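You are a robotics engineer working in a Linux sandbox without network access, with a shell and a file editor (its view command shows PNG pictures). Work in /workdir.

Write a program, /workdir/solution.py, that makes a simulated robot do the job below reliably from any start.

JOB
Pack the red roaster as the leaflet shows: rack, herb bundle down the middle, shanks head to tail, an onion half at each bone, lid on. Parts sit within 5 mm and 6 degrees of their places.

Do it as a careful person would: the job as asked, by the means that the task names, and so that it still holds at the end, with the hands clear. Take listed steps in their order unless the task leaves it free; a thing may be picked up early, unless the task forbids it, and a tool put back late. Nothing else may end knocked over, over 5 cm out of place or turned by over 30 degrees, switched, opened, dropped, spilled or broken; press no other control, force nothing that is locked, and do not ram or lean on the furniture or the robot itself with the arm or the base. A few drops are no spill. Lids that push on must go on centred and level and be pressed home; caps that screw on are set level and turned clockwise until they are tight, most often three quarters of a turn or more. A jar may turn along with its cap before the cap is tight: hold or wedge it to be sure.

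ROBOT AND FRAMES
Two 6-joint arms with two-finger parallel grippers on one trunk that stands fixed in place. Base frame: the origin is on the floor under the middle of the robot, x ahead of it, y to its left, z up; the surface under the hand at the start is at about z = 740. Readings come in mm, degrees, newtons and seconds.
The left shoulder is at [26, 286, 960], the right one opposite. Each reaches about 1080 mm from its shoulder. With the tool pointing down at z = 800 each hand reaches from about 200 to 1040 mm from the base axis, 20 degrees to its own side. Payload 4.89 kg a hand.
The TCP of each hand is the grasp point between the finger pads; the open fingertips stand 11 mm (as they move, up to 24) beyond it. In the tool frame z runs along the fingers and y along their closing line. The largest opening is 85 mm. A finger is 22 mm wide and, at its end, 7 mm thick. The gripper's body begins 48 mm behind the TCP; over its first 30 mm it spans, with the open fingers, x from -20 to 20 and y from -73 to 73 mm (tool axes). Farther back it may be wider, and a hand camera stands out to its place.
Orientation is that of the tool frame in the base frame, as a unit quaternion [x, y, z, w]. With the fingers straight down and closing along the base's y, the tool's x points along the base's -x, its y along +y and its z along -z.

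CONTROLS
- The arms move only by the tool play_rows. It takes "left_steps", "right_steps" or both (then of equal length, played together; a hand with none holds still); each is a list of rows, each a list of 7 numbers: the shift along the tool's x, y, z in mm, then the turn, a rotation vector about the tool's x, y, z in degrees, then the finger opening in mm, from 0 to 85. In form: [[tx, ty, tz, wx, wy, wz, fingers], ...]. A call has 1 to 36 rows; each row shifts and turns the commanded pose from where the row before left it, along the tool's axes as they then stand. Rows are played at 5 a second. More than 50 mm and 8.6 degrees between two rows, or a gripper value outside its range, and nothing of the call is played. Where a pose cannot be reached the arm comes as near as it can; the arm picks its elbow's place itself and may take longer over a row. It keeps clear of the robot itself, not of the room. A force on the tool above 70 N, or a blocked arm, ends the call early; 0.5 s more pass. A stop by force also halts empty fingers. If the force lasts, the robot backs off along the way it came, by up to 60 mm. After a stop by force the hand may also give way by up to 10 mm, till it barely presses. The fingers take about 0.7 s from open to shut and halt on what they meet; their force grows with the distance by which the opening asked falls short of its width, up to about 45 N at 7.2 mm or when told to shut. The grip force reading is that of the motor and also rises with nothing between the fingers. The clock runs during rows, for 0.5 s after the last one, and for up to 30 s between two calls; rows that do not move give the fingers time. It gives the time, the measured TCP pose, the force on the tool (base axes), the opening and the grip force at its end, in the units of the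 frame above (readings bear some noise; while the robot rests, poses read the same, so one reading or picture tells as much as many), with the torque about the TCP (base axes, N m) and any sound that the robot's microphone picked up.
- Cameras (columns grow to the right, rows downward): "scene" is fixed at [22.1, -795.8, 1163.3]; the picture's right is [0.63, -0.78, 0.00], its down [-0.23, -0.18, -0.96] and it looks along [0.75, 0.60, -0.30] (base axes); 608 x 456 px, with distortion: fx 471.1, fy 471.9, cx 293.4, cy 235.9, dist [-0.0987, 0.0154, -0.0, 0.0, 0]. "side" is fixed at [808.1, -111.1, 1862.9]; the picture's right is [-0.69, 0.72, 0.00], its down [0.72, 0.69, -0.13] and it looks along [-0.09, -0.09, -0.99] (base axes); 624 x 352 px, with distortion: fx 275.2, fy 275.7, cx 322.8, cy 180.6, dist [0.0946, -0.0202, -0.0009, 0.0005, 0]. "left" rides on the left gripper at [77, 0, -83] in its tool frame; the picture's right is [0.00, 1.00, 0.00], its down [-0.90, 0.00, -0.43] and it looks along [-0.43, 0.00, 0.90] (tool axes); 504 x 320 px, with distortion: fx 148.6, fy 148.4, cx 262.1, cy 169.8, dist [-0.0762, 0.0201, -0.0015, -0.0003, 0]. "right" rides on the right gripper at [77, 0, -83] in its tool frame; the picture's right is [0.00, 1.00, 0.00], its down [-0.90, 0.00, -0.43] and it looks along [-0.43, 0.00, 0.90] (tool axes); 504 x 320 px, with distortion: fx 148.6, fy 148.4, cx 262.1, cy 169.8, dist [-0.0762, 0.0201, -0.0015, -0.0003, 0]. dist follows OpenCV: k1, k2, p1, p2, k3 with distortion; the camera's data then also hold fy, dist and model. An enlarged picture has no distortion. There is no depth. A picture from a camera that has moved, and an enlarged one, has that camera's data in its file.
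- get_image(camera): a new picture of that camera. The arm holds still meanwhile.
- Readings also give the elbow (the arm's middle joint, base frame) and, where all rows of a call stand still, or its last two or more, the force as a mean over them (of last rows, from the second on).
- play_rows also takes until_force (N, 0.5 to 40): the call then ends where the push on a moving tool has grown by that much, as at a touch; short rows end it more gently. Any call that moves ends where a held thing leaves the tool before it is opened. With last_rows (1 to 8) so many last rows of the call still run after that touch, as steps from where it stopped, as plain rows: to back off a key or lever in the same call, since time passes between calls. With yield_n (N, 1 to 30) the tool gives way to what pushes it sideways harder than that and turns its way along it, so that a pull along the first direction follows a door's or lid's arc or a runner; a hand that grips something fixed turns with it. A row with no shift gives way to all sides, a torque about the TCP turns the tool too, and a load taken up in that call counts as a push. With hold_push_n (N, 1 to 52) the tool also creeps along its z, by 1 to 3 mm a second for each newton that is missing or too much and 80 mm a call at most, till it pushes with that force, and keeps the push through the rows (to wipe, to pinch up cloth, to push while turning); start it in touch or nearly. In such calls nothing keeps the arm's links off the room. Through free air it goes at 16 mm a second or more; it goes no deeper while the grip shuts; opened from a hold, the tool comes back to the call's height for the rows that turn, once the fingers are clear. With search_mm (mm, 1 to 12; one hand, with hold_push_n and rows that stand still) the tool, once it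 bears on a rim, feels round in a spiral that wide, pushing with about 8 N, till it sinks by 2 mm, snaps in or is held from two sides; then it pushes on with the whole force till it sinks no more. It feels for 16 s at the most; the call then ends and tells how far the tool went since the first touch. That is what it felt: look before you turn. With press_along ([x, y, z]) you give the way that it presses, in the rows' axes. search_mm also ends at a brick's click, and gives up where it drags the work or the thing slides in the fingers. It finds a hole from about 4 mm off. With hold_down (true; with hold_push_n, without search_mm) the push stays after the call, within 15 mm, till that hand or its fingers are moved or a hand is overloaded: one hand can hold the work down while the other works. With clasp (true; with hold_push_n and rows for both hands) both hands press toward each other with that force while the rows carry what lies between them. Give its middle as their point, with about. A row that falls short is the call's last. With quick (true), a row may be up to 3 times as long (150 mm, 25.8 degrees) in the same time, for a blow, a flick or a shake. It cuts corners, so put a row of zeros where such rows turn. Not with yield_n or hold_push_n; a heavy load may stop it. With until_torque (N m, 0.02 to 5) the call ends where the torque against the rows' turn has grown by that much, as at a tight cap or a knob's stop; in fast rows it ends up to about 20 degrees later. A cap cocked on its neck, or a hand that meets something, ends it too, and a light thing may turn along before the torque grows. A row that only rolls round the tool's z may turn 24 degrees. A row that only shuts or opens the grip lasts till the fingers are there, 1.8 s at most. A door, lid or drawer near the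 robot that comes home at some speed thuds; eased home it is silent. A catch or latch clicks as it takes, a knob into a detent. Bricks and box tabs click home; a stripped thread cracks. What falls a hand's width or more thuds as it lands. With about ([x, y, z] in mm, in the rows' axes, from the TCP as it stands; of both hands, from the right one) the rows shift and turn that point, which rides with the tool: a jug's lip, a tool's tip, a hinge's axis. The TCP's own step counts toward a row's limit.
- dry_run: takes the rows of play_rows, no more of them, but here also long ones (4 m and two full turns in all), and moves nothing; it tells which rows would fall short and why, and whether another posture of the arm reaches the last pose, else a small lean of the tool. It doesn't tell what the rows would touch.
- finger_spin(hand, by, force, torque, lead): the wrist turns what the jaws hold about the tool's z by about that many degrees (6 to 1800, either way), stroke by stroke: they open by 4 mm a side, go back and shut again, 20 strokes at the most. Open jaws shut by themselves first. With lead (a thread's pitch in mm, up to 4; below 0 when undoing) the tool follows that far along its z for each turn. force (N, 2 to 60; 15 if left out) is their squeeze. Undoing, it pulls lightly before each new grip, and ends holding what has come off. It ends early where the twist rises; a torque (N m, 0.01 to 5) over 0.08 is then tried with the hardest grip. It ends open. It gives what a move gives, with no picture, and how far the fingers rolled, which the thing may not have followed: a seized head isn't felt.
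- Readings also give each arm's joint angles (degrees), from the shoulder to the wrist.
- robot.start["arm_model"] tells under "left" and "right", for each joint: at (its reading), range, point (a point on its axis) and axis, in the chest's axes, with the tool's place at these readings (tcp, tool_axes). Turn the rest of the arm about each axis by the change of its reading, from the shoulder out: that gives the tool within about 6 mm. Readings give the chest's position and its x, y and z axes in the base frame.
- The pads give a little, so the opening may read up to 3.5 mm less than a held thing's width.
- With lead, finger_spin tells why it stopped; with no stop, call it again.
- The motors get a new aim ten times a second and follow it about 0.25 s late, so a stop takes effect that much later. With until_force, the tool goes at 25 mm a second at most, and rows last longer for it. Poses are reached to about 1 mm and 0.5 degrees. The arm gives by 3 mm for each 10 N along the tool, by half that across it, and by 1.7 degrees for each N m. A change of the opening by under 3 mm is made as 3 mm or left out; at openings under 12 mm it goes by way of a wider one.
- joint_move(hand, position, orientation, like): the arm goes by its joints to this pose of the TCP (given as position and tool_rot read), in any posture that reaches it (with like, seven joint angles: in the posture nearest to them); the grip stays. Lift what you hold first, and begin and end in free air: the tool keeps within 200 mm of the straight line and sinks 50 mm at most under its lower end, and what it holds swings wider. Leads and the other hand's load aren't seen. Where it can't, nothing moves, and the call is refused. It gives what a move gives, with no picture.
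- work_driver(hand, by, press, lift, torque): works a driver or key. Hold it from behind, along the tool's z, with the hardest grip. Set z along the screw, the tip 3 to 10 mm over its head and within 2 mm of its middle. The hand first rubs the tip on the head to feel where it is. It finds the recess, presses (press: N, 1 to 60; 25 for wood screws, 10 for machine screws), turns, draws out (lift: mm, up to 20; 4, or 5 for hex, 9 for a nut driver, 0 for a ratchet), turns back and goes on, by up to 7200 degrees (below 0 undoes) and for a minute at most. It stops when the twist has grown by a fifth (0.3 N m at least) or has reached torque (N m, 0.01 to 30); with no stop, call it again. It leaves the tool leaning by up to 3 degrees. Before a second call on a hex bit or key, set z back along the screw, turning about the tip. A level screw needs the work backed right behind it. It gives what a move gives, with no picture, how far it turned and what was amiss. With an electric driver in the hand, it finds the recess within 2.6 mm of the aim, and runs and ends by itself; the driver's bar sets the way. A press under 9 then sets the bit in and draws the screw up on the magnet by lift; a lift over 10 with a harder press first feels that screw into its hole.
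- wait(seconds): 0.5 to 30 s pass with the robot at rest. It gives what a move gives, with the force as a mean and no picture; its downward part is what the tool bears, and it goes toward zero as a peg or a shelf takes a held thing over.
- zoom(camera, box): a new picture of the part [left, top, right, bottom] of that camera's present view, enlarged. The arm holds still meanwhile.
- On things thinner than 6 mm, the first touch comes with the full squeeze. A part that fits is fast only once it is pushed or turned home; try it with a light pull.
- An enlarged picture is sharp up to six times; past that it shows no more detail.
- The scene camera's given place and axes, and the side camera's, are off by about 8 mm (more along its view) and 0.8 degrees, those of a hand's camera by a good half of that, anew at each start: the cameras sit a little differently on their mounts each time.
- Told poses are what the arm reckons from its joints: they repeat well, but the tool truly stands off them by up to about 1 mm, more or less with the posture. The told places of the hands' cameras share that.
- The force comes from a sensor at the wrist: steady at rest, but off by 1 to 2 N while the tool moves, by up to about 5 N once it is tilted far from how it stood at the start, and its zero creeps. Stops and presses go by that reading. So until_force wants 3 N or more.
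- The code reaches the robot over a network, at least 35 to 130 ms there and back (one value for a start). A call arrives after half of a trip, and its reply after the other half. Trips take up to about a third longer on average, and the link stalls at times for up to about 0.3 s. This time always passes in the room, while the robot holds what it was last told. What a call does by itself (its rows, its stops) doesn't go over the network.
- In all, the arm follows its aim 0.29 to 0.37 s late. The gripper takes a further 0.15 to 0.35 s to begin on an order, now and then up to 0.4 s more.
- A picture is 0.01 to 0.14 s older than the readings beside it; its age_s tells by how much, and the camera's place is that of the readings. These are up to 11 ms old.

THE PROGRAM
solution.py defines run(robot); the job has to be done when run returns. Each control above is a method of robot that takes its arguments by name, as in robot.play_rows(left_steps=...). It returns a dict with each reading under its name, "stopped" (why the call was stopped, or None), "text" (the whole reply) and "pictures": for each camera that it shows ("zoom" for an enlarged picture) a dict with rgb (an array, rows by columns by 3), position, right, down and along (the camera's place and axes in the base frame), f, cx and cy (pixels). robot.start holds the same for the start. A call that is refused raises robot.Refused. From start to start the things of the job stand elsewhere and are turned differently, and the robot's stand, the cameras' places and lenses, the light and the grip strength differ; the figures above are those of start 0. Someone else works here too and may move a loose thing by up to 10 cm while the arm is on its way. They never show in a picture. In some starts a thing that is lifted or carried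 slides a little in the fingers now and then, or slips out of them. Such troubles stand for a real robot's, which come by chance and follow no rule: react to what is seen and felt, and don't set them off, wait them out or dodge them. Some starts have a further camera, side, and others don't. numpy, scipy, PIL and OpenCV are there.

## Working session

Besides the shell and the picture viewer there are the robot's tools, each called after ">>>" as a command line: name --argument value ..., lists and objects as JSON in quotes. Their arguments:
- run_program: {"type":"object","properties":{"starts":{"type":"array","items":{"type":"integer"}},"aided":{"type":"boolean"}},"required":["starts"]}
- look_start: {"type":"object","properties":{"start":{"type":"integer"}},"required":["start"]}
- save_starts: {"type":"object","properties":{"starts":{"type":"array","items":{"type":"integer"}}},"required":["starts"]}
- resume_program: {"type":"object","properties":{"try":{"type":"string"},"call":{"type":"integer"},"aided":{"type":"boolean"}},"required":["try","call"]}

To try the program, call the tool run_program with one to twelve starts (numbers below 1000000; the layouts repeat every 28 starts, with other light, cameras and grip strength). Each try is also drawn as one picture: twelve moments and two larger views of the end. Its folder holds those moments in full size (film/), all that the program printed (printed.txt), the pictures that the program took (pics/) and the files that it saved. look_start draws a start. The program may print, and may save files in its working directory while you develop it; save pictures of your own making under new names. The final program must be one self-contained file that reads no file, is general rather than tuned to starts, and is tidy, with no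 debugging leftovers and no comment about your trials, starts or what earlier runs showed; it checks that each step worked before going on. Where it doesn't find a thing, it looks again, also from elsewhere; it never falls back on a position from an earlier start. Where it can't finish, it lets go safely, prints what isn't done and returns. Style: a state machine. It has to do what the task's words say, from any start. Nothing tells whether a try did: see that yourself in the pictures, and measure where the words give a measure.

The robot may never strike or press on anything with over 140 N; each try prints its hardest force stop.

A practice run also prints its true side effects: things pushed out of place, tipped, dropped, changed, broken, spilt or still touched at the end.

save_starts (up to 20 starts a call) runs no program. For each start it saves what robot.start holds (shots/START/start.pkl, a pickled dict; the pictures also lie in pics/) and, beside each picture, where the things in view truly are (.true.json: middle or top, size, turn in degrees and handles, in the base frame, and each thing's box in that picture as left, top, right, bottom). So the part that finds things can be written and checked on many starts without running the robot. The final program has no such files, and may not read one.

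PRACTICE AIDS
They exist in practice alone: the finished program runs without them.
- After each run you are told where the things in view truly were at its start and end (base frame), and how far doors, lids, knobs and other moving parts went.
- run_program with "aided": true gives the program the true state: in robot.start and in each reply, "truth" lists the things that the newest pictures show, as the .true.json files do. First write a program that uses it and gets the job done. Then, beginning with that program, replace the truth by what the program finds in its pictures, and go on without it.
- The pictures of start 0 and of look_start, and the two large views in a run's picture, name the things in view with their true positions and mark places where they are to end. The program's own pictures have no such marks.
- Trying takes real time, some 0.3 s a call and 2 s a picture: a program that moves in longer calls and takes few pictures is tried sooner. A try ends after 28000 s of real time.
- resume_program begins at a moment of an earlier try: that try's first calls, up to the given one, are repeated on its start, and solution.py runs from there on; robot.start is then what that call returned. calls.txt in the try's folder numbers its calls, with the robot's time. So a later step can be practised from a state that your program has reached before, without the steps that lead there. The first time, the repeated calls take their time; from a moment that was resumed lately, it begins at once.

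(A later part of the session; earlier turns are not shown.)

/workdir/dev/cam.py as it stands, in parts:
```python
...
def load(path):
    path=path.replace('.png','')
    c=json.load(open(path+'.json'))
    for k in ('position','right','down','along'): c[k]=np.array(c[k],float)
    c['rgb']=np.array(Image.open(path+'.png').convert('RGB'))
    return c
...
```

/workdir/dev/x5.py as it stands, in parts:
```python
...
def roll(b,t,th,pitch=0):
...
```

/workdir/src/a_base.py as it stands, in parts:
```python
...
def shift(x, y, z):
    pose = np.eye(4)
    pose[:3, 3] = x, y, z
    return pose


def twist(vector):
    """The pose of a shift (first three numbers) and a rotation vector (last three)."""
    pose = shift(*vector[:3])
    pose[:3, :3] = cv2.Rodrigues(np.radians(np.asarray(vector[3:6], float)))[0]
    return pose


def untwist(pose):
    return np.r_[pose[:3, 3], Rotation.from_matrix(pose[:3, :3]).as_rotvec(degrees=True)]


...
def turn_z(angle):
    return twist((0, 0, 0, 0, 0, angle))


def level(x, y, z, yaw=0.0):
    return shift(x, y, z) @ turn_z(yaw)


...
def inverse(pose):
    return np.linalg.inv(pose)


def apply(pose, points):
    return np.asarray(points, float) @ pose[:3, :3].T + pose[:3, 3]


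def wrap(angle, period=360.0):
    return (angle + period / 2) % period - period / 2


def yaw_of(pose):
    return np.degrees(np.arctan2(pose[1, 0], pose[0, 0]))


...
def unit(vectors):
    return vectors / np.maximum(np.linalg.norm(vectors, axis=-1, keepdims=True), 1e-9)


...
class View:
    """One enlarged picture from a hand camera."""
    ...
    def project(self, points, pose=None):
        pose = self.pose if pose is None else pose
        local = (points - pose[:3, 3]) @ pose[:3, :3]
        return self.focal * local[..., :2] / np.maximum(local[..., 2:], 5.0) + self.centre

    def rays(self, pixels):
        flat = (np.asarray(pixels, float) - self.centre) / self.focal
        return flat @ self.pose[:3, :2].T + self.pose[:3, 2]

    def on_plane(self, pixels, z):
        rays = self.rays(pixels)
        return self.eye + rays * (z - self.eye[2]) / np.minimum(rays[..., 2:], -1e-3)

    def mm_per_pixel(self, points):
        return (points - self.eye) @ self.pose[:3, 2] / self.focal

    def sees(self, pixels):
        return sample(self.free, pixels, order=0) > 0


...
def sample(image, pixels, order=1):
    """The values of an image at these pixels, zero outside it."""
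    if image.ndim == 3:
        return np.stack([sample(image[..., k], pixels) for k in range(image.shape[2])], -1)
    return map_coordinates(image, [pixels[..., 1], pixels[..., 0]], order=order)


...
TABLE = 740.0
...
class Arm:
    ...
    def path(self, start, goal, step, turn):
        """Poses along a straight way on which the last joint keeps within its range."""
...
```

View /workdir/pics/m.png

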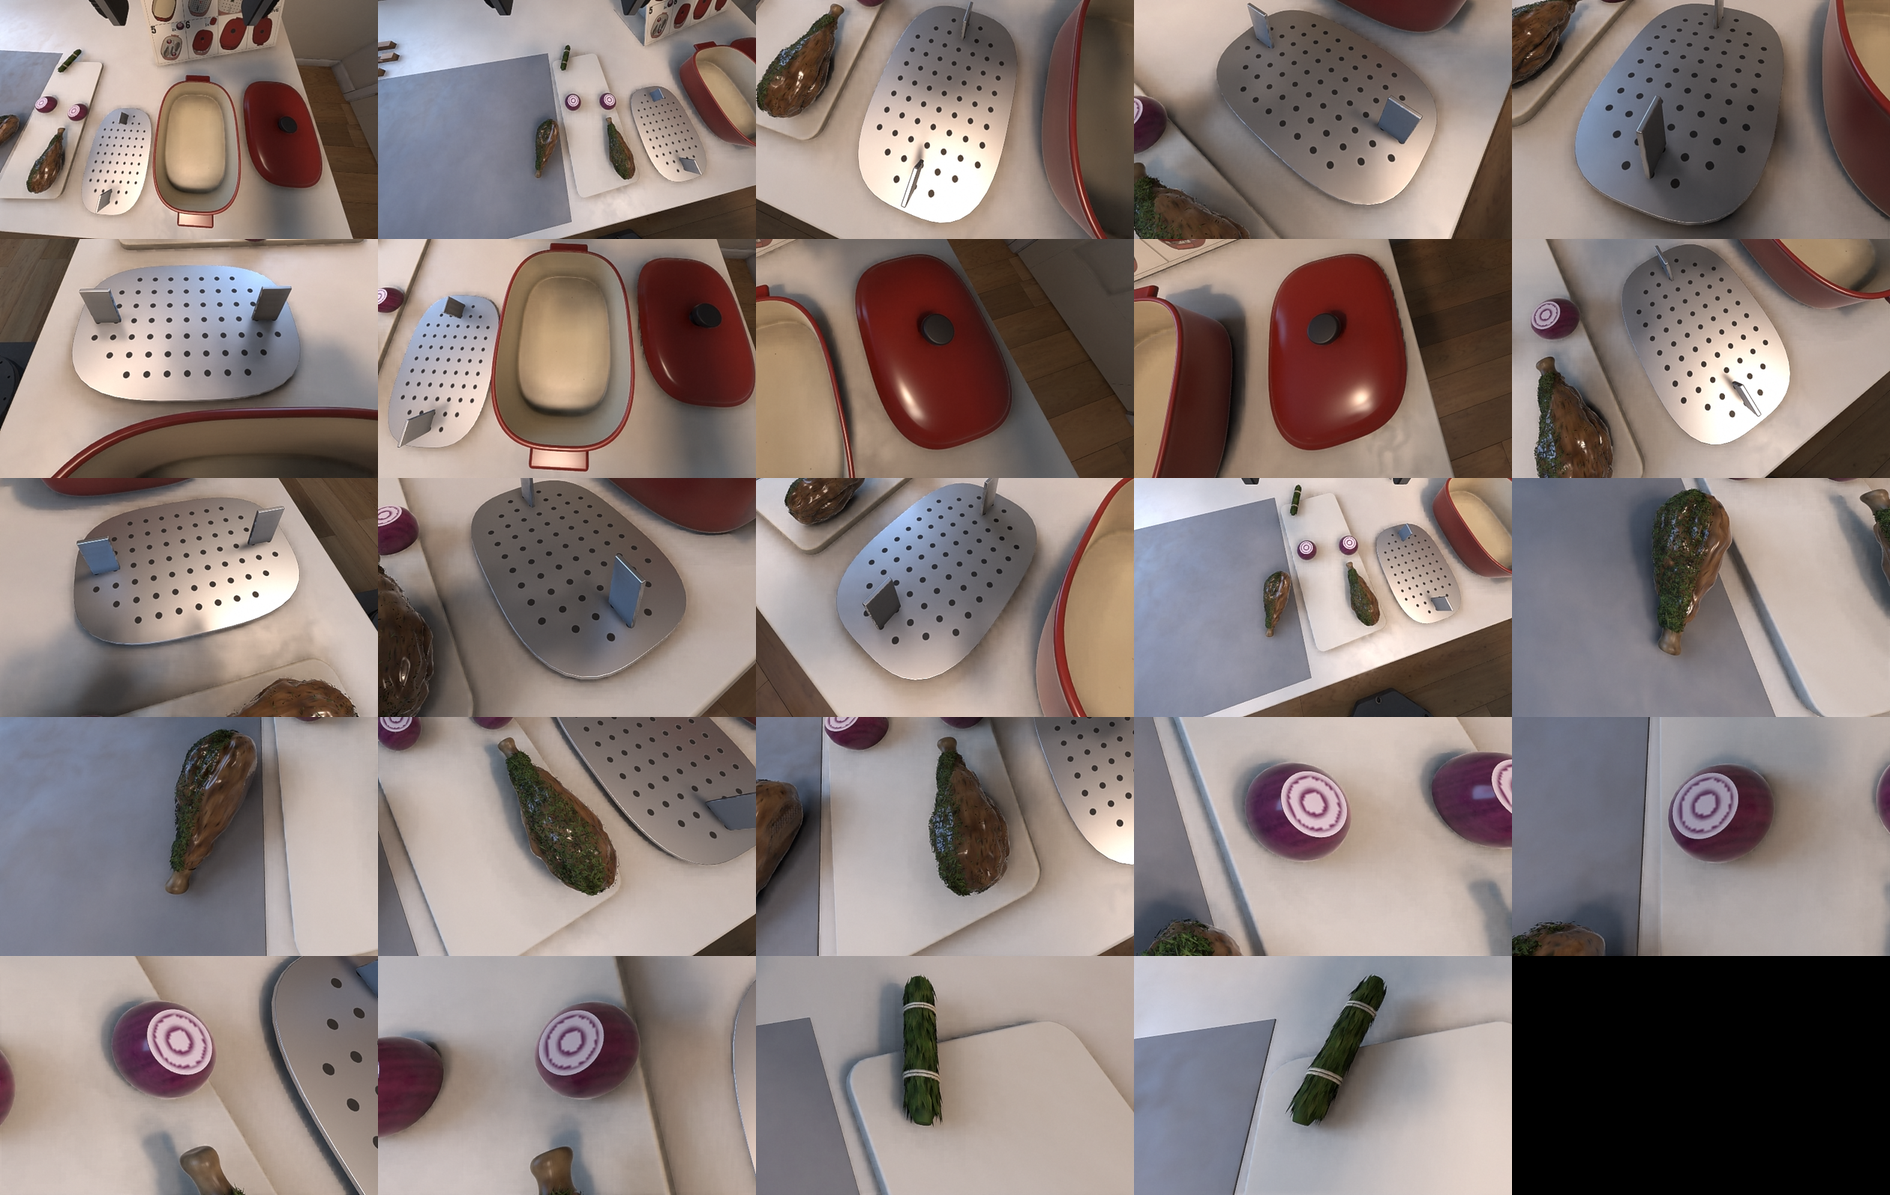

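>>> run_program --starts '[56,61,62,64,72,75,77,81,71,63]' --aided true

```text
start 56: the program ran to its end; ended at 62 s after 50 calls; force stops 0; side effects: none; picture: runs/014_start56/film.png
truly, at the start (base frame, mm): red roaster middle [752.0, -324.0, 784.0], turned -88.0 degrees; roasting rack middle [750.0, -125.0, 771.0], turned -95.0 degrees; seared lamb shank middle [724.0, 101.0, 778.0], turned -1.0 degrees; red onion half middle [834.0, 146.0, 763.0], turned 82.0 degrees; seared lamb shank middle [723.0, 23.0, 778.0], turned -1.0 degrees; red onion half middle [839.0, 13.0, 766.0], turned 86.0 degrees; herb bundle middle [970.0, 122.0, 761.0], turned 180.0 degrees; red roaster lid middle [753.0, -538.0, 770.0], turned -89.0 degrees; white prep board middle [815.0, 61.0, 746.0], turned -91.0 degrees
truly, at the end (base frame, mm): red roaster middle [752.0, -324.0, 784.0], turned -88.0 degrees; roasting rack middle [750.0, -125.0, 771.0], turned -95.0 degrees; seared lamb shank middle [724.0, 101.0, 778.0], turned -1.0 degrees; red onion half middle [834.0, 146.0, 763.0], turned 82.0 degrees; seared lamb shank middle [723.0, 23.0, 778.0], turned -1.0 degrees; red onion half middle [839.0, 13.0, 766.0], turned 86.0 degrees; herb bundle middle [970.0, 122.0, 761.0], turned 180.0 degrees; red roaster lid middle [753.0, -538.0, 770.0], turned -89.0 degrees; white prep board middle [815.0, 61.0, 746.0], turned -91.0 degrees; leaflet middle [1069.0, -321.0, 873.0], turned -99.0 degrees

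start 61: the program ran to its end; ended at 71 s after 50 calls; force stops 0; side effects: none; picture: runs/014_start61/film.png
truly, at the start (base frame, mm): red roaster middle [788.0, -135.0, 784.0], turned -90.0 degrees; roasting rack middle [724.0, 67.0, 771.0], turned 98.0 degrees; seared lamb shank middle [678.0, 317.0, 778.0], turned -177.0 degrees; red onion half middle [876.0, 319.0, 766.0], turned 40.0 degrees; seared lamb shank middle [675.0, 212.0, 778.0], turned -16.0 degrees; red onion half middle [889.0, 159.0, 760.0], turned 169.0 degrees; herb bundle middle [983.0, 187.0, 749.0], turned -69.0 degrees; red roaster lid middle [779.0, -339.0, 770.0], turned -88.0 degrees; white prep board middle [785.0, 255.0, 746.0], turned -89.0 degrees
truly, at the end (base frame, mm): red roaster middle [788.0, -135.0, 784.0], turned -90.0 degrees; roasting rack middle [724.0, 67.0, 771.0], turned 98.0 degrees; seared lamb shank middle [678.0, 317.0, 778.0], turned -177.0 degrees; red onion half middle [876.0, 319.0, 766.0], turned 40.0 degrees; seared lamb shank middle [675.0, 212.0, 778.0], turned -16.0 degrees; red onion half middle [889.0, 159.0, 760.0], turned 169.0 degrees; herb bundle middle [983.0, 187.0, 749.0], turned -69.0 degrees; red roaster lid middle [779.0, -339.0, 770.0], turned -88.0 degrees; white prep board middle [785.0, 255.0, 746.0], turned -89.0 degrees; leaflet middle [1105.0, -180.0, 873.0], turned -78.0 degrees

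start 62: the program ran to its end; ended at 63 s after 50 calls; force stops 0; side effects: none; picture: runs/014_start62/film.png
truly, at the start (base frame, mm): red roaster middle [790.0, -215.0, 784.0], turned -93.0 degrees; roasting rack middle [785.0, -25.0, 771.0], turned -90.0 degrees; seared lamb shank middle [661.0, 212.0, 778.0], turned -171.0 degrees; red onion half middle [818.0, 187.0, 766.0], turned -91.0 degrees; seared lamb shank middle [605.0, 28.0, 765.0], turned -103.0 degrees; red onion half middle [816.0, 109.0, 766.0], turned -91.0 degrees; herb bundle middle [939.0, 145.0, 761.0], turned -5.0 degrees; red roaster lid middle [710.0, -438.0, 770.0], turned 83.0 degrees; white prep board middle [787.0, 148.0, 746.0], turned -91.0 degrees
truly, at the end (base frame, mm): red roaster middle [790.0, -215.0, 784.0], turned -93.0 degrees; roasting rack middle [785.0, -25.0, 771.0], turned -90.0 degrees; seared lamb shank middle [661.0, 212.0, 778.0], turned -171.0 degrees; red onion half middle [818.0, 187.0, 766.0], turned -91.0 degrees; seared lamb shank middle [605.0, 28.0, 765.0], turned -103.0 degrees; red onion half middle [816.0, 109.0, 766.0], turned -91.0 degrees; herb bundle middle [939.0, 145.0, 761.0], turned -5.0 degrees; red roaster lid middle [710.0, -438.0, 770.0], turned 83.0 degrees; white prep board middle [787.0, 148.0, 746.0], turned -91.0 degrees; leaflet middle [1111.0, -266.0, 873.0], turned -77.0 degrees

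start 64: the program ran to its end; ended at 64 s after 50 calls; force stops 0; side effects: none; picture: runs/014_start64/film.png
truly, at the start (base frame, mm): red roaster middle [753.0, -274.0, 784.0], turned -92.0 degrees; roasting rack middle [805.0, -65.0, 771.0], turned -92.0 degrees; seared lamb shank middle [653.0, 221.0, 762.0], turned -7.0 degrees; red onion half middle [802.0, 170.0, 766.0], turned -165.0 degrees; seared lamb shank middle [693.0, 64.0, 778.0], turned 0.0 degrees; red onion half middle [815.0, 64.0, 766.0], turned -90.0 degrees; herb bundle middle [941.0, 150.0, 761.0], turned -135.0 degrees; red roaster lid middle [761.0, -482.0, 770.0], turned -90.0 degrees; white prep board middle [785.0, 103.0, 746.0], turned -90.0 degrees
truly, at the end (base frame, mm): red roaster middle [753.0, -274.0, 784.0], turned -92.0 degrees; roasting rack middle [805.0, -65.0, 771.0], turned -92.0 degrees; seared lamb shank middle [653.0, 221.0, 762.0], turned -7.0 degrees; red onion half middle [802.0, 170.0, 766.0], turned -165.0 degrees; seared lamb shank middle [693.0, 64.0, 778.0], turned 0.0 degrees; red onion half middle [815.0, 64.0, 766.0], turned -90.0 degrees; herb bundle middle [941.0, 150.0, 761.0], turned -135.0 degrees; red roaster lid middle [761.0, -482.0, 770.0], turned -90.0 degrees; white prep board middle [785.0, 103.0, 746.0], turned -90.0 degrees; leaflet middle [1095.0, -180.0, 873.0], turned -87.0 degrees

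start 72: the program ran to its end; ended at 68 s after 50 calls; force stops 0; side effects: none; picture: runs/014_start72/film.png
truly, at the start (base frame, mm): red roaster middle [839.0, -309.0, 784.0], turned -91.0 degrees; roasting rack middle [835.0, -125.0, 771.0], turned -90.0 degrees; seared lamb shank middle [742.0, 101.0, 778.0], turned 119.0 degrees; red onion half middle [877.0, 81.0, 766.0], turned -90.0 degrees; seared lamb shank middle [647.0, -72.0, 761.0], turned -74.0 degrees; red onion half middle [877.0, 3.0, 766.0], turned -90.0 degrees; herb bundle middle [973.0, 21.0, 761.0], turned 59.0 degrees; red roaster lid middle [801.0, -532.0, 770.0], turned 94.0 degrees; white prep board middle [847.0, 42.0, 746.0], turned -90.0 degrees
truly, at the end (base frame, mm): red roaster middle [839.0, -309.0, 784.0], turned -91.0 degrees; roasting rack middle [835.0, -125.0, 771.0], turned -90.0 degrees; seared lamb shank middle [742.0, 101.0, 778.0], turned 119.0 degrees; red onion half middle [877.0, 81.0, 766.0], turned -90.0 degrees; seared lamb shank middle [647.0, -72.0, 761.0], turned -74.0 degrees; red onion half middle [877.0, 3.0, 766.0], turned -90.0 degrees; herb bundle middle [973.0, 21.0, 761.0], turned 59.0 degrees; red roaster lid middle [801.0, -532.0, 770.0], turned 94.0 degrees; white prep board middle [847.0, 42.0, 746.0], turned -90.0 degrees; leaflet middle [1155.0, -350.0, 873.0], turned -104.0 degrees

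start 75: the program ran to its end; ended at 65 s after 50 calls; force stops 0; side effects: none; picture: runs/014_start75/film.png
truly, at the start (base frame, mm): red roaster middle [804.0, -219.0, 784.0], turned -92.0 degrees; roasting rack middle [853.0, -22.0, 771.0], turned -90.0 degrees; seared lamb shank middle [804.0, 200.0, 778.0], turned 87.0 degrees; red onion half middle [881.0, 194.0, 766.0], turned -88.0 degrees; seared lamb shank middle [669.0, 30.0, 765.0], turned -96.0 degrees; red onion half middle [883.0, 116.0, 766.0], turned -88.0 degrees; herb bundle middle [956.0, 119.0, 761.0], turned 156.0 degrees; red roaster lid middle [828.0, -430.0, 770.0], turned -88.0 degrees; white prep board middle [852.0, 154.0, 746.0], turned -88.0 degrees
truly, at the end (base frame, mm): red roaster middle [804.0, -219.0, 784.0], turned -92.0 degrees; roasting rack middle [853.0, -22.0, 771.0], turned -90.0 degrees; seared lamb shank middle [804.0, 200.0, 778.0], turned 87.0 degrees; red onion half middle [881.0, 194.0, 766.0], turned -88.0 degrees; seared lamb shank middle [669.0, 30.0, 765.0], turned -96.0 degrees; red onion half middle [883.0, 116.0, 766.0], turned -88.0 degrees; herb bundle middle [956.0, 119.0, 761.0], turned 156.0 degrees; red roaster lid middle [828.0, -430.0, 770.0], turned -88.0 degrees; white prep board middle [852.0, 154.0, 746.0], turned -88.0 degrees; leaflet middle [1154.0, -176.0, 873.0], turned -78.0 degrees

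start 77: the program ran to its end; ended at 65 s after 50 calls; force stops 0; side effects: none; picture: runs/014_start77/film.png
truly, at the start (base frame, mm): red roaster middle [761.0, -120.0, 784.0], turned -91.0 degrees; roasting rack middle [760.0, 67.0, 771.0], turned -88.0 degrees; seared lamb shank middle [563.0, 362.0, 761.0], turned -134.0 degrees; red onion half middle [783.0, 326.0, 766.0], turned 32.0 degrees; seared lamb shank middle [642.0, 220.0, 778.0], turned -2.0 degrees; red onion half middle [764.0, 216.0, 766.0], turned -92.0 degrees; herb bundle middle [930.0, 231.0, 749.0], turned -169.0 degrees; red roaster lid middle [707.0, -380.0, 770.0], turned 102.0 degrees; white prep board middle [736.0, 256.0, 746.0], turned -92.0 degrees
truly, at the end (base frame, mm): red roaster middle [761.0, -120.0, 784.0], turned -91.0 degrees; roasting rack middle [760.0, 67.0, 771.0], turned -88.0 degrees; seared lamb shank middle [563.0, 362.0, 761.0], turned -134.0 degrees; red onion half middle [783.0, 326.0, 766.0], turned 32.0 degrees; seared lamb shank middle [642.0, 220.0, 778.0], turned -2.0 degrees; red onion half middle [764.0, 216.0, 766.0], turned -92.0 degrees; herb bundle middle [930.0, 231.0, 749.0], turned -169.0 degrees; red roaster lid middle [707.0, -380.0, 770.0], turned 102.0 degrees; leaflet middle [1056.0, -73.0, 873.0], turned -87.0 degrees; white prep board middle [736.0, 256.0, 746.0], turned -92.0 degrees

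start 81: the program ran to its end; ended at 65 s after 50 calls; force stops 0; side effects: none; picture: runs/014_start81/film.png
truly, at the start (base frame, mm): red roaster middle [857.0, -127.0, 784.0], turned -91.0 degrees; roasting rack middle [831.0, 60.0, 771.0], turned -90.0 degrees; seared lamb shank middle [727.0, 309.0, 778.0], turned -12.0 degrees; red onion half middle [846.0, 288.0, 766.0], turned 102.0 degrees; seared lamb shank middle [745.0, 205.0, 778.0], turned 3.0 degrees; red onion half middle [922.0, 246.0, 766.0], turned -173.0 degrees; herb bundle middle [1022.0, 234.0, 757.0], turned -119.0 degrees; red roaster lid middle [835.0, -337.0, 770.0], turned -90.0 degrees
truly, at the end (base frame, mm): red roaster middle [857.0, -127.0, 784.0], turned -91.0 degrees; roasting rack middle [831.0, 60.0, 771.0], turned -90.0 degrees; seared lamb shank middle [727.0, 309.0, 778.0], turned -12.0 degrees; red onion half middle [846.0, 288.0, 766.0], turned 102.0 degrees; seared lamb shank middle [745.0, 205.0, 778.0], turned 3.0 degrees; red onion half middle [922.0, 246.0, 766.0], turned -173.0 degrees; herb bundle middle [1022.0, 234.0, 757.0], turned -119.0 degrees; red roaster lid middle [835.0, -337.0, 770.0], turned -90.0 degrees; white prep board middle [834.0, 250.0, 746.0], turned -87.0 degrees; leaflet middle [1162.0, -122.0, 873.0], turned -97.0 degrees; food mill leaflet middle [1139.0, 90.0, 543.0], turned -90.0 degrees

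start 71: the program ran to its end; ended at 64 s after 50 calls; force stops 0; side effects: none; picture: runs/014_start71/film.png
truly, at the start (base frame, mm): red roaster middle [849.0, -129.0, 784.0], turned -88.0 degrees; roasting rack middle [895.0, 65.0, 771.0], turned -86.0 degrees; seared lamb shank middle [826.0, 288.0, 778.0], turned -2.0 degrees; red onion half middle [948.0, 284.0, 766.0], turned -92.0 degrees; seared lamb shank middle [824.0, 210.0, 778.0], turned -2.0 degrees; red onion half middle [945.0, 206.0, 766.0], turned -92.0 degrees; herb bundle middle [1021.0, 226.0, 761.0], turned 141.0 degrees; red roaster lid middle [878.0, -345.0, 770.0], turned -92.0 degrees
truly, at the end (base frame, mm): red roaster middle [849.0, -129.0, 784.0], turned -88.0 degrees; roasting rack middle [895.0, 65.0, 771.0], turned -86.0 degrees; seared lamb shank middle [826.0, 288.0, 778.0], turned -2.0 degrees; red onion half middle [948.0, 284.0, 766.0], turned -92.0 degrees; seared lamb shank middle [824.0, 210.0, 778.0], turned -2.0 degrees; red onion half middle [945.0, 206.0, 766.0], turned -92.0 degrees; herb bundle middle [1021.0, 226.0, 761.0], turned 141.0 degrees; red roaster lid middle [878.0, -345.0, 770.0], turned -92.0 degrees; white prep board middle [917.0, 247.0, 746.0], turned -92.0 degrees; leaflet middle [1155.0, -156.0, 873.0], turned -95.0 degrees

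start 63: the program ran to its end; ended at 69 s after 50 calls; force stops 0; side effects: none; picture: runs/014_start63/film.png
truly, at the start (base frame, mm): red roaster middle [857.0, -174.0, 784.0], turned -84.0 degrees; roasting rack middle [885.0, 25.0, 771.0], turned -90.0 degrees; seared lamb shank middle [813.0, 244.0, 778.0], turned -2.0 degrees; red onion half middle [925.0, 252.0, 766.0], turned 101.0 degrees; seared lamb shank middle [811.0, 166.0, 778.0], turned -2.0 degrees; red onion half middle [913.0, 154.0, 766.0], turned -15.0 degrees; herb bundle middle [1010.0, 241.0, 761.0], turned 153.0 degrees; red roaster lid middle [885.0, -387.0, 770.0], turned -90.0 degrees; white prep board middle [904.0, 202.0, 746.0], turned -92.0 degrees
truly, at the end (base frame, mm): red roaster middle [857.0, -174.0, 784.0], turned -84.0 degrees; roasting rack middle [885.0, 25.0, 771.0], turned -90.0 degrees; seared lamb shank middle [813.0, 244.0, 778.0], turned -2.0 degrees; red onion half middle [925.0, 252.0, 766.0], turned 101.0 degrees; seared lamb shank middle [811.0, 166.0, 778.0], turned -2.0 degrees; red onion half middle [913.0, 154.0, 766.0], turned -15.0 degrees; herb bundle middle [1010.0, 241.0, 761.0], turned 153.0 degrees; red roaster lid middle [885.0, -387.0, 770.0], turned -90.0 degrees; white prep board middle [904.0, 202.0, 746.0], turned -92.0 degrees; leaflet middle [1137.0, -230.0, 873.0], turned -91.0 degrees
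```

```bash
cd /workdir; python3 - <<'E'
import pickle,glob,numpy as np
from PIL import Image
rows=[]
for f in sorted(glob.glob('runs/014_*/data.pkl')):
    d=pickle.load(open(f,'rb'))
    pick=[d[0],d[3],d[13],d[16],d[19],d[22]]
    rows.append(np.hstack([np.array(Image.fromarray(p['picture']['rgb'][::-1,::-1]).resize((320,202))) for p in pick]))
Image.fromarray(np.vstack(rows)).save('pics/m.png')
E
```

```text
(no output)
```

View /workdir/pics/m.png

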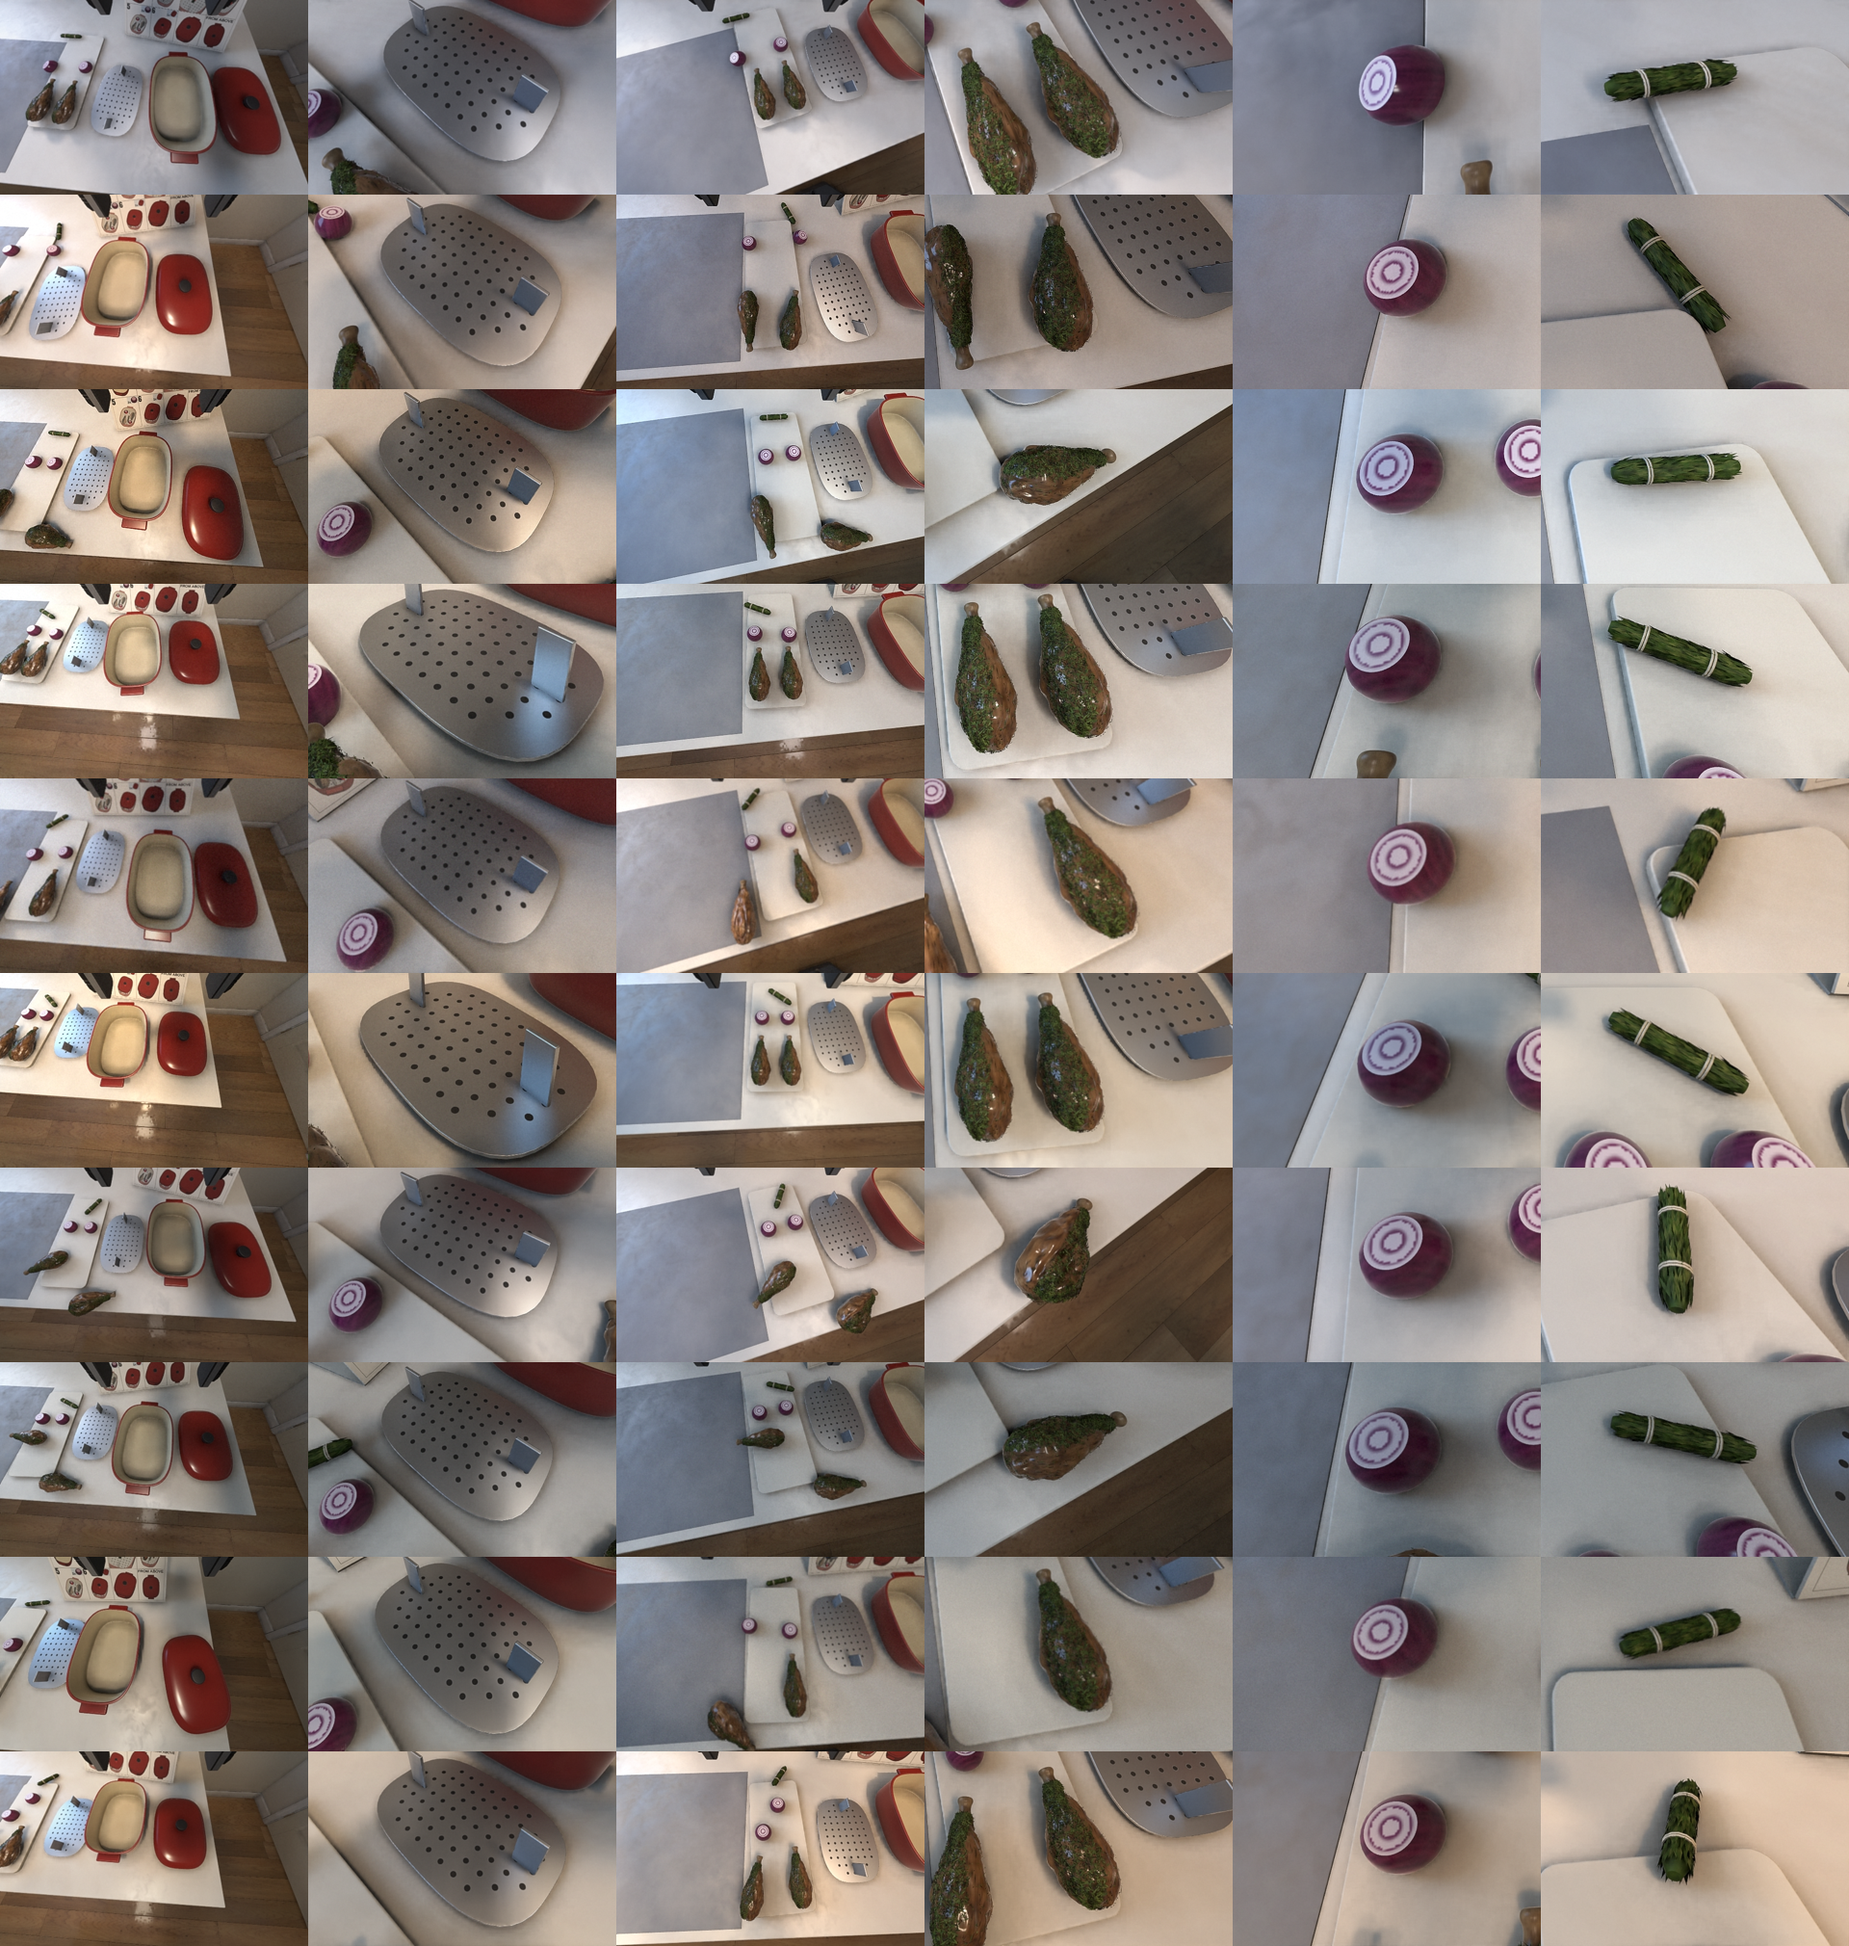

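```bash
cd /workdir; cat > src/b_vision.py <<'E'


# ---------------------------------------------------------------------------------------------
# Fitting a pose to what is seen

LOOSE = (40, 40, 40, 40, 40, 40)        # how far a fit may leave its first guess, in the part's axes
FLAT = (40, 40, 0.05, 0.02, 0.02, 40)


def sight_planes(view, pixels, normals):
    """The planes through the camera and these short lines in its picture: normals and offsets."""
    along = np.c_[-normals[:, 1], normals[:, 0]]
    planes = unit(np.cross(view.rays(pixels), view.rays(pixels + along)))
    return planes, planes @ view.eye


def settle(pose, points, planes, offsets, guess, leeway, scale):
    """The pose that lays the part's points into their planes. Also gives each point's miss."""
    stiff = 1 / np.square(leeway)
    for _ in range(4):
        miss = (apply(pose, points) * planes).sum(1) - offsets
        local = planes @ pose[:3, :3]
        slope = np.c_[local, np.radians(np.cross(points, local))]
        weight = 0.25 / (1 + (miss / scale) ** 2) ** 2
        step = np.linalg.solve((slope.T * weight) @ slope + np.diag(stiff),
                               -(slope.T * weight) @ miss - stiff * untwist(inverse(guess) @ pose))
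        pose = pose @ twist(step)
    return pose, (apply(pose, points) * planes).sum(1) - offsets


def find_edges(view, points, normals, span):
    """Where the picture turns from strong colour to pale, within span mm along each normal."""
    pixels = view.project(points)
    offsets = np.linspace(-span - 3, span + 3, 61)
    pace = offsets[1] - offsets[0]
    per_mm = normals / view.mm_per_pixel(points)[:, None]
    probes = pixels[:, None] + per_mm[:, None] * offsets[:, None]
    profile = sample(view.colour[..., 1:].min(2), probes)
    blur = max(0.8, span / 6, np.median(view.mm_per_pixel(points))) / pace
    rise = gaussian_filter1d(profile, blur, order=1, mode="nearest") * blur * 2.5
    contrast = rise / (gaussian_filter1d(profile, blur, mode="nearest") + 10)
    hidden = gaussian_filter1d(1.0 - view.sees(probes), blur, mode="nearest") > 0.05
    peak = (rise >= np.roll(rise, 1, 1)) & (rise > np.roll(rise, -1, 1))
    usable = peak & ~hidden & (np.abs(offsets) <= span)
    best = np.argmax(usable * contrast * np.exp(-0.5 * (offsets / span) ** 2), 1).clip(1, 59)
    row = np.arange(len(points))
    before, top, after = (rise[row, best + k] for k in (-1, 0, 1))
    fine = (0.5 * (before - after) / np.minimum(before - 2 * top + after, -1e-6)).clip(-1, 1)
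    found = usable[row, best] & (contrast[row, best] > 0.22)
    return pixels + per_mm * (offsets[best] + fine * pace)[:, None], found, ~hidden[:, 30]


def fit_outline(shape, views, guess, leeway=LOOSE, spans=(12, 8, 5, 3, 2.5), start=None):
    """Fit a shape's outline to pictures. Gives the pose and the share of the outline that fits."""
    pose, share = guess if start is None else start, 0.0
    for span in spans:
        points, planes, offsets, in_sight = [], [], [], 0
        for view in views:
            outline, normals = shape.outline(view, pose)
            if len(outline) < 5:
                continue
            pixels, found, visible = find_edges(view, apply(pose, outline), normals, span)
            plane, offset = sight_planes(view, pixels[found], normals[found])
            points.append(outline[found])
            planes.append(plane)
            offsets.append(offset)
            in_sight += (visible | found).sum()
        if sum(map(len, points)) < 15:
            return pose, 0.0
        pose, miss = settle(pose, np.concatenate(points), np.concatenate(planes),
                            np.concatenate(offsets), guess, leeway, max(1.2, span / 2))
        share = (np.abs(miss) < shape.slack).sum() / max(in_sight, 40)
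    return pose, share


def rectify(view, frame, half, pace):
    """The picture as it lies on a frame's x-y plane, and which of its pixels were in sight."""
    x, y = (np.arange(-size, size + pace / 2, pace) for size in half)
    points = apply(frame, np.stack([*np.meshgrid(x, y), np.zeros((len(y), len(x)))], -1))
    pixels = view.project(points).astype(np.float32)
    fine = pace / max(view.mm_per_pixel(frame[:3, 3]), 0.05)
    colour = cv2.GaussianBlur(view.colour, (0, 0), fine / 2) if fine > 2 else view.colour
    image = cv2.remap(colour, pixels, None, cv2.INTER_LINEAR, borderMode=cv2.BORDER_REPLICATE)
    return image, cv2.remap(view.free, pixels, None, cv2.INTER_NEAREST) > 0, points


def hues(colour):
    """How much more red, and more blue, than green there is, as logarithms."""
    logs = np.log(colour + 6.0)
    return logs[..., 0] - logs[..., 1], logs[..., 2] - logs[..., 1]


def ramp(value, low, high):
    return np.clip((value - low) / (high - low), 0, 1)


# ---------------------------------------------------------------------------------------------
# The rack, known by its holes. Its frame lies in the top of its plate, x along its length.

HOLE_PITCH = 18.0
HOLES = np.array([(i, j) for i in range(-5, 6) for j in range(-3, 4)
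                  if abs(i) + abs(j) <= 6 and (j or abs(i) < 4)])
PLATE = 9.2                 # top of the plate over the rack's feet


def hole_spots(view, frame, half):
    """The middles of dark dots that are a hole's size on this plane."""
    pace = 0.6
    image, in_sight, points = rectify(view, frame, half, pace)
    shade = np.log(image.mean(2) + 8)
    ring = cv2.circle(np.zeros((21, 21), np.uint8), (10, 10), 10, 1, 1)
    depth = cv2.erode(cv2.GaussianBlur(shade, (0, 0), 1.2), ring) - cv2.GaussianBlur(shade, (0, 0), 2)
    clear = cv2.erode(in_sight.astype(np.uint8), ring, borderValue=0) > 0
    peaks = (depth == cv2.dilate(depth, np.ones((15, 15)))) & (depth > 0.1) & clear
    grid = np.stack(np.mgrid[-8:9, -8:9][::-1], -1)
    spots = []
    for row, column in zip(*np.nonzero(peaks)):
        patch = shade[row - 8:row + 9, column - 8:column + 9]
        dark = np.clip((shade[row, column] - patch) / depth[row, column] + 0.75, 0, 0.4)
        dark *= np.linalg.norm(grid, axis=-1) < 8.5
        middle = (dark[..., None] * grid).sum((0, 1)) / dark.sum() * pace
        spots.append(points[row, column] + frame[:3, :2] @ middle)
    return np.reshape(spots, (-1, 3))


def largest_lattice(spots):
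    """The largest square grid among plane points: its cells and the points that fill them."""
    best = np.zeros((0, 2), int), np.zeros(0, int)
    if len(spots) < 12:
        return best
    tree = cKDTree(spots)
    for seed in range(len(spots)):
        distance, near = tree.query(spots[seed], 5)
        if seed in best[1] or distance[1] < 11 or distance[4] > 27:
            continue
        steps = spots[near[1:]] - spots[seed]
        second = steps[np.argmax(steps[0, 0] * steps[:, 1] - steps[0, 1] * steps[:, 0])]
        mapping = np.r_[np.c_[steps[0], second, spots[seed]], [[0, 0, 1]]]
        for size in (1, 2, 3, 5, 7, 10):
            cells = np.array(list(itertools.product(range(-size, size + 1), repeat=2)))
            miss, index = tree.query(cv2.perspectiveTransform(cells[None] * 1.0, mapping)[0])
            cells, index = cells[miss < 3], index[miss < 3]
            mapping = cv2.findHomography(cells * 1.0, spots[index])[0] if len(cells) > 5 else None
            if mapping is None:
                break
        if mapping is not None and len(cells) > len(best[0]):
            best = cells, index
    return best


def hole_points(cells):
    return np.c_[cells * HOLE_PITCH, np.zeros(len(cells))]


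def fit_holes(view, guess, points, pixels, leeway=LOOSE):
    planes, offsets = zip(*(sight_planes(view, pixels, np.tile(normal, (len(pixels), 1)))
                            for normal in np.eye(2)))
    pose = guess
    for scale in (30, 3, 0.7):
        pose, miss = settle(pose, np.r_[points, points], np.concatenate(planes),
                            np.concatenate(offsets), guess, leeway, scale)
    good = np.hypot(*miss.reshape(2, -1)) < 1.2
    return pose, points[good], pixels[good]


def find_rack(view, frame, half):
    """Search a plane for the rack. Gives its pose, the holes seen and their pixels, or None."""
    spots = hole_spots(view, frame, half)
    cells, index = largest_lattice(apply(inverse(frame), spots)[:, :2])
    if len(cells) < 24:
        return None
    known = set(map(tuple, HOLES))
    layouts = [turned - np.round(turned.mean(0)).astype(int) + offset
               for turned in (cells, cells[:, ::-1] * [1, -1])
               for offset in itertools.product(range(-3, 4), repeat=2)]
    hits = [np.array([tuple(cell) in known for cell in layout]) for layout in layouts]
    best = np.argmax([hit.sum() - 0.01 * np.abs(layout.mean(0)).sum()
                      for hit, layout in zip(hits, layouts)])
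    points, spots = hole_points(layouts[best][hits[best]]), spots[index[hits[best]]]
    axes = np.linalg.lstsq(np.c_[points[:, :2], np.ones(len(points))], spots, rcond=None)[0]
    guess = level(*axes[2], np.degrees(np.arctan2(axes[0, 1], axes[0, 0])))
    pose, points, pixels = fit_holes(view, guess, points, view.project(spots))
    if abs(yaw_of(pose)) > 90:
        pose, points = pose @ turn_z(180), -points
    return (pose, points, pixels) if len(points) >= 24 and pose[2, 3] > TABLE - 15 else None


def calibrate(sightings):
    """The camera's true place on its mount, from pictures of the rack lying flat on the table.

    Gives the correction, the rack's pose and the largest mean miss of any picture, in mm.
    """
    def rack_at(q):
        return level(q[0], q[1], TABLE + PLATE + q[2], q[3])

    def misses(q):
        for view, points, pixels in sightings:
            world = apply(rack_at(q), points)
            yield (view.project(world, view.told @ twist(q[4:])) - pixels) * view.mm_per_pixel(
                world)[:, None]

    def residuals(q):
        doubts = np.r_[q[2] / 0.3, q[4:7] / 6.0, q[7:] / 0.7]
        return np.r_[np.concatenate(list(misses(q))).ravel(), doubts]

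    view, points, pixels = sightings[0]
    flat = np.linalg.lstsq(np.c_[points[:, :2], np.ones(len(points))],
                           view.on_plane(pixels, TABLE + PLATE), rcond=None)[0]
    first = np.r_[flat[2, :2], 0, np.degrees(np.arctan2(flat[0, 1], flat[0, 0])), np.zeros(6)]
    q = least_squares(residuals, first, loss="soft_l1", f_scale=1.0).x
    return twist(q[4:]), rack_at(q), max(np.linalg.norm(miss, axis=1).mean() for miss in misses(q))
E
cat > dev/off.py <<'E'
import sys,glob,pickle,time,os
from PIL import Image
np_=__import__('numpy');np_.set_printoptions(linewidth=170,suppress=True,precision=2)
exec(open('/workdir/src/a_base.py').read())
for n in ('b_vision','c_shapes','d_plan'):
    if os.path.exists('/workdir/src/%s.py'%n): exec(compile(open('/workdir/src/%s.py'%n).read(),n,'exec'))
class FakeArm: pass
def mkview(d,mount=None):
    a=FakeArm();a.camera=d['camera'];a.opening=d['opening'];a.mount=np.eye(4) if mount is None else mount
    v=View(d['picture'],a);v.label=d['label'];v.arm=d['arm'];v.truth=d['truth'];return v
def tr(v,name): return [t for t in v.truth if t['name']==name]
SETS=sorted(glob.glob('/workdir/runs/01[34]_*/data.pkl'))
def views(f):
    m=pickle.load(open(f.replace('data.pkl','mount.pkl'),'rb'))
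    return [mkview(d,m[d['arm']]) for d in pickle.load(open(f,'rb'))]
def grid(ims,cols,size=None,out='/workdir/pics/m.png'):
    ims=[np.clip(i,0,255).astype(np.uint8) for i in ims];ims=[np.dstack([i]*3) if i.ndim==2 else i for i in ims]
    size=size or ims[0].shape[1::-1];ims=[cv2.resize(i,size,interpolation=cv2.INTER_AREA) for i in ims]
    while len(ims)%cols: ims.append(ims[0]*0)
    Image.fromarray(np.vstack([np.hstack(ims[i:i+cols]) for i in range(0,len(ims),cols)])).save(out)
E
cat > dev/t1.py <<'E'
exec(open('/workdir/dev/off.py').read())
for f in SETS:
    V=[mkview(d) for d in pickle.load(open(f,'rb'))];M={}
    t=tr(V[0],'roasting rack')[0];c=np.array(t['centre'])
    t0=time.time();r=find_rack(V[0],shift(850,-100,749),(350,450));t1=time.time()-t0
    print(f[-17:-9],'survey',None if r is None else ((r[0][:3,3]-c).round(),len(r[1])),round(t1,2))
    for arm in('right','left'):
        S=[]
        for v in V:
            if v.label=='rack' and v.arm==arm:
                r=find_rack(v,shift(c[0],c[1],749),(150,150))
                if r is None: print('  miss');continue
                S.append((v,r[1],r[2]))
        m,p,e=calibrate(S);M[arm]=m
        print('   ',arm,[len(s[1]) for s in S],untwist(m),'rack err',p[:3,3]-[c[0],c[1],749.2],round(wrap(yaw_of(p)-t['yaw']-90,180),1),round(e,2))
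    pickle.dump(M,open(f.replace('data.pkl','mount.pkl'),'wb'))
E
python3 dev/t1.py
```

```text
_start30 survey (array([ -4.,   5., -27.]), 57) 0.23
  miss
    right [61, 58, 58] [-1.96  2.58 -2.72 -0.18 -0.26  0.37] rack err [-0.22 -0.02  1.51] -0.8 0.2
    left [61, 58, 57, 58] [ 1.9  -0.14 -9.54 -0.09 -0.23  0.16] rack err [1.77 1.82 0.12] -0.4 0.18
_start56 survey (array([  4.,  -4., -25.]), 58) 0.14
    right [61, 58, 58, 58] [ 2.28 -2.66 -1.77 -0.07  0.51 -0.28] rack err [-0.49 -0.41  0.51] -0.6 0.24
  miss
  miss
    left [59, 59] [-1.42  4.81 -7.43 -0.25  0.08 -0.09] rack err [ 0.31  0.42 -0.01] -0.6 0.16
_start61 survey (array([ -4.,   0., -30.]), 56) 0.13
  miss
    right [61, 58, 58] [ 0.51  3.35 -1.46 -0.42  0.34  0.21] rack err [ 0.27 -0.71  0.48] -0.9 0.2
  miss
    left [61, 59, 58] [ -1.95   4.11 -12.67   0.1    0.1   -0.08] rack err [-1.24 -0.05  0.16] -0.9 0.17
_start62 survey (array([  2.,   5., -32.]), 58) 0.15
  miss
  miss
    right [58, 58] [-0.58  2.87 -7.36  0.1  -0.02  0.16] rack err [ 1.12  1.06 -0.01] 0.0 0.15
  miss
  miss
    left [61, 58] [-3.64  3.32 -8.01  0.17 -0.04  0.2 ] rack err [-0.87 -1.75 -0.02] -0.5 0.16
_start63 survey (array([  0.,  -6., -30.]), 53) 0.13
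  miss
    right [61, 58, 58] [ 1.81  2.45 -0.35 -0.1   0.64  0.35] rack err [ 0.02 -1.24 -0.37] -0.3 0.22
  miss
    left [61, 59, 59] [ 0.1  -2.4  -0.15  0.05 -0.3  -0.65] rack err [1.83 1.05 0.17] 0.2 0.21
_start64 survey None 0.26
  miss
  miss
  miss
  missTraceback (most recent call last):
  File "/workdir/dev/t1.py", line 14, in <module>
    m,p,e=calibrate(S);M[arm]=m
          ~~~~~~~~~^^^
  File "b_vision", line 206, in calibrate
IndexError: list index out of range
```

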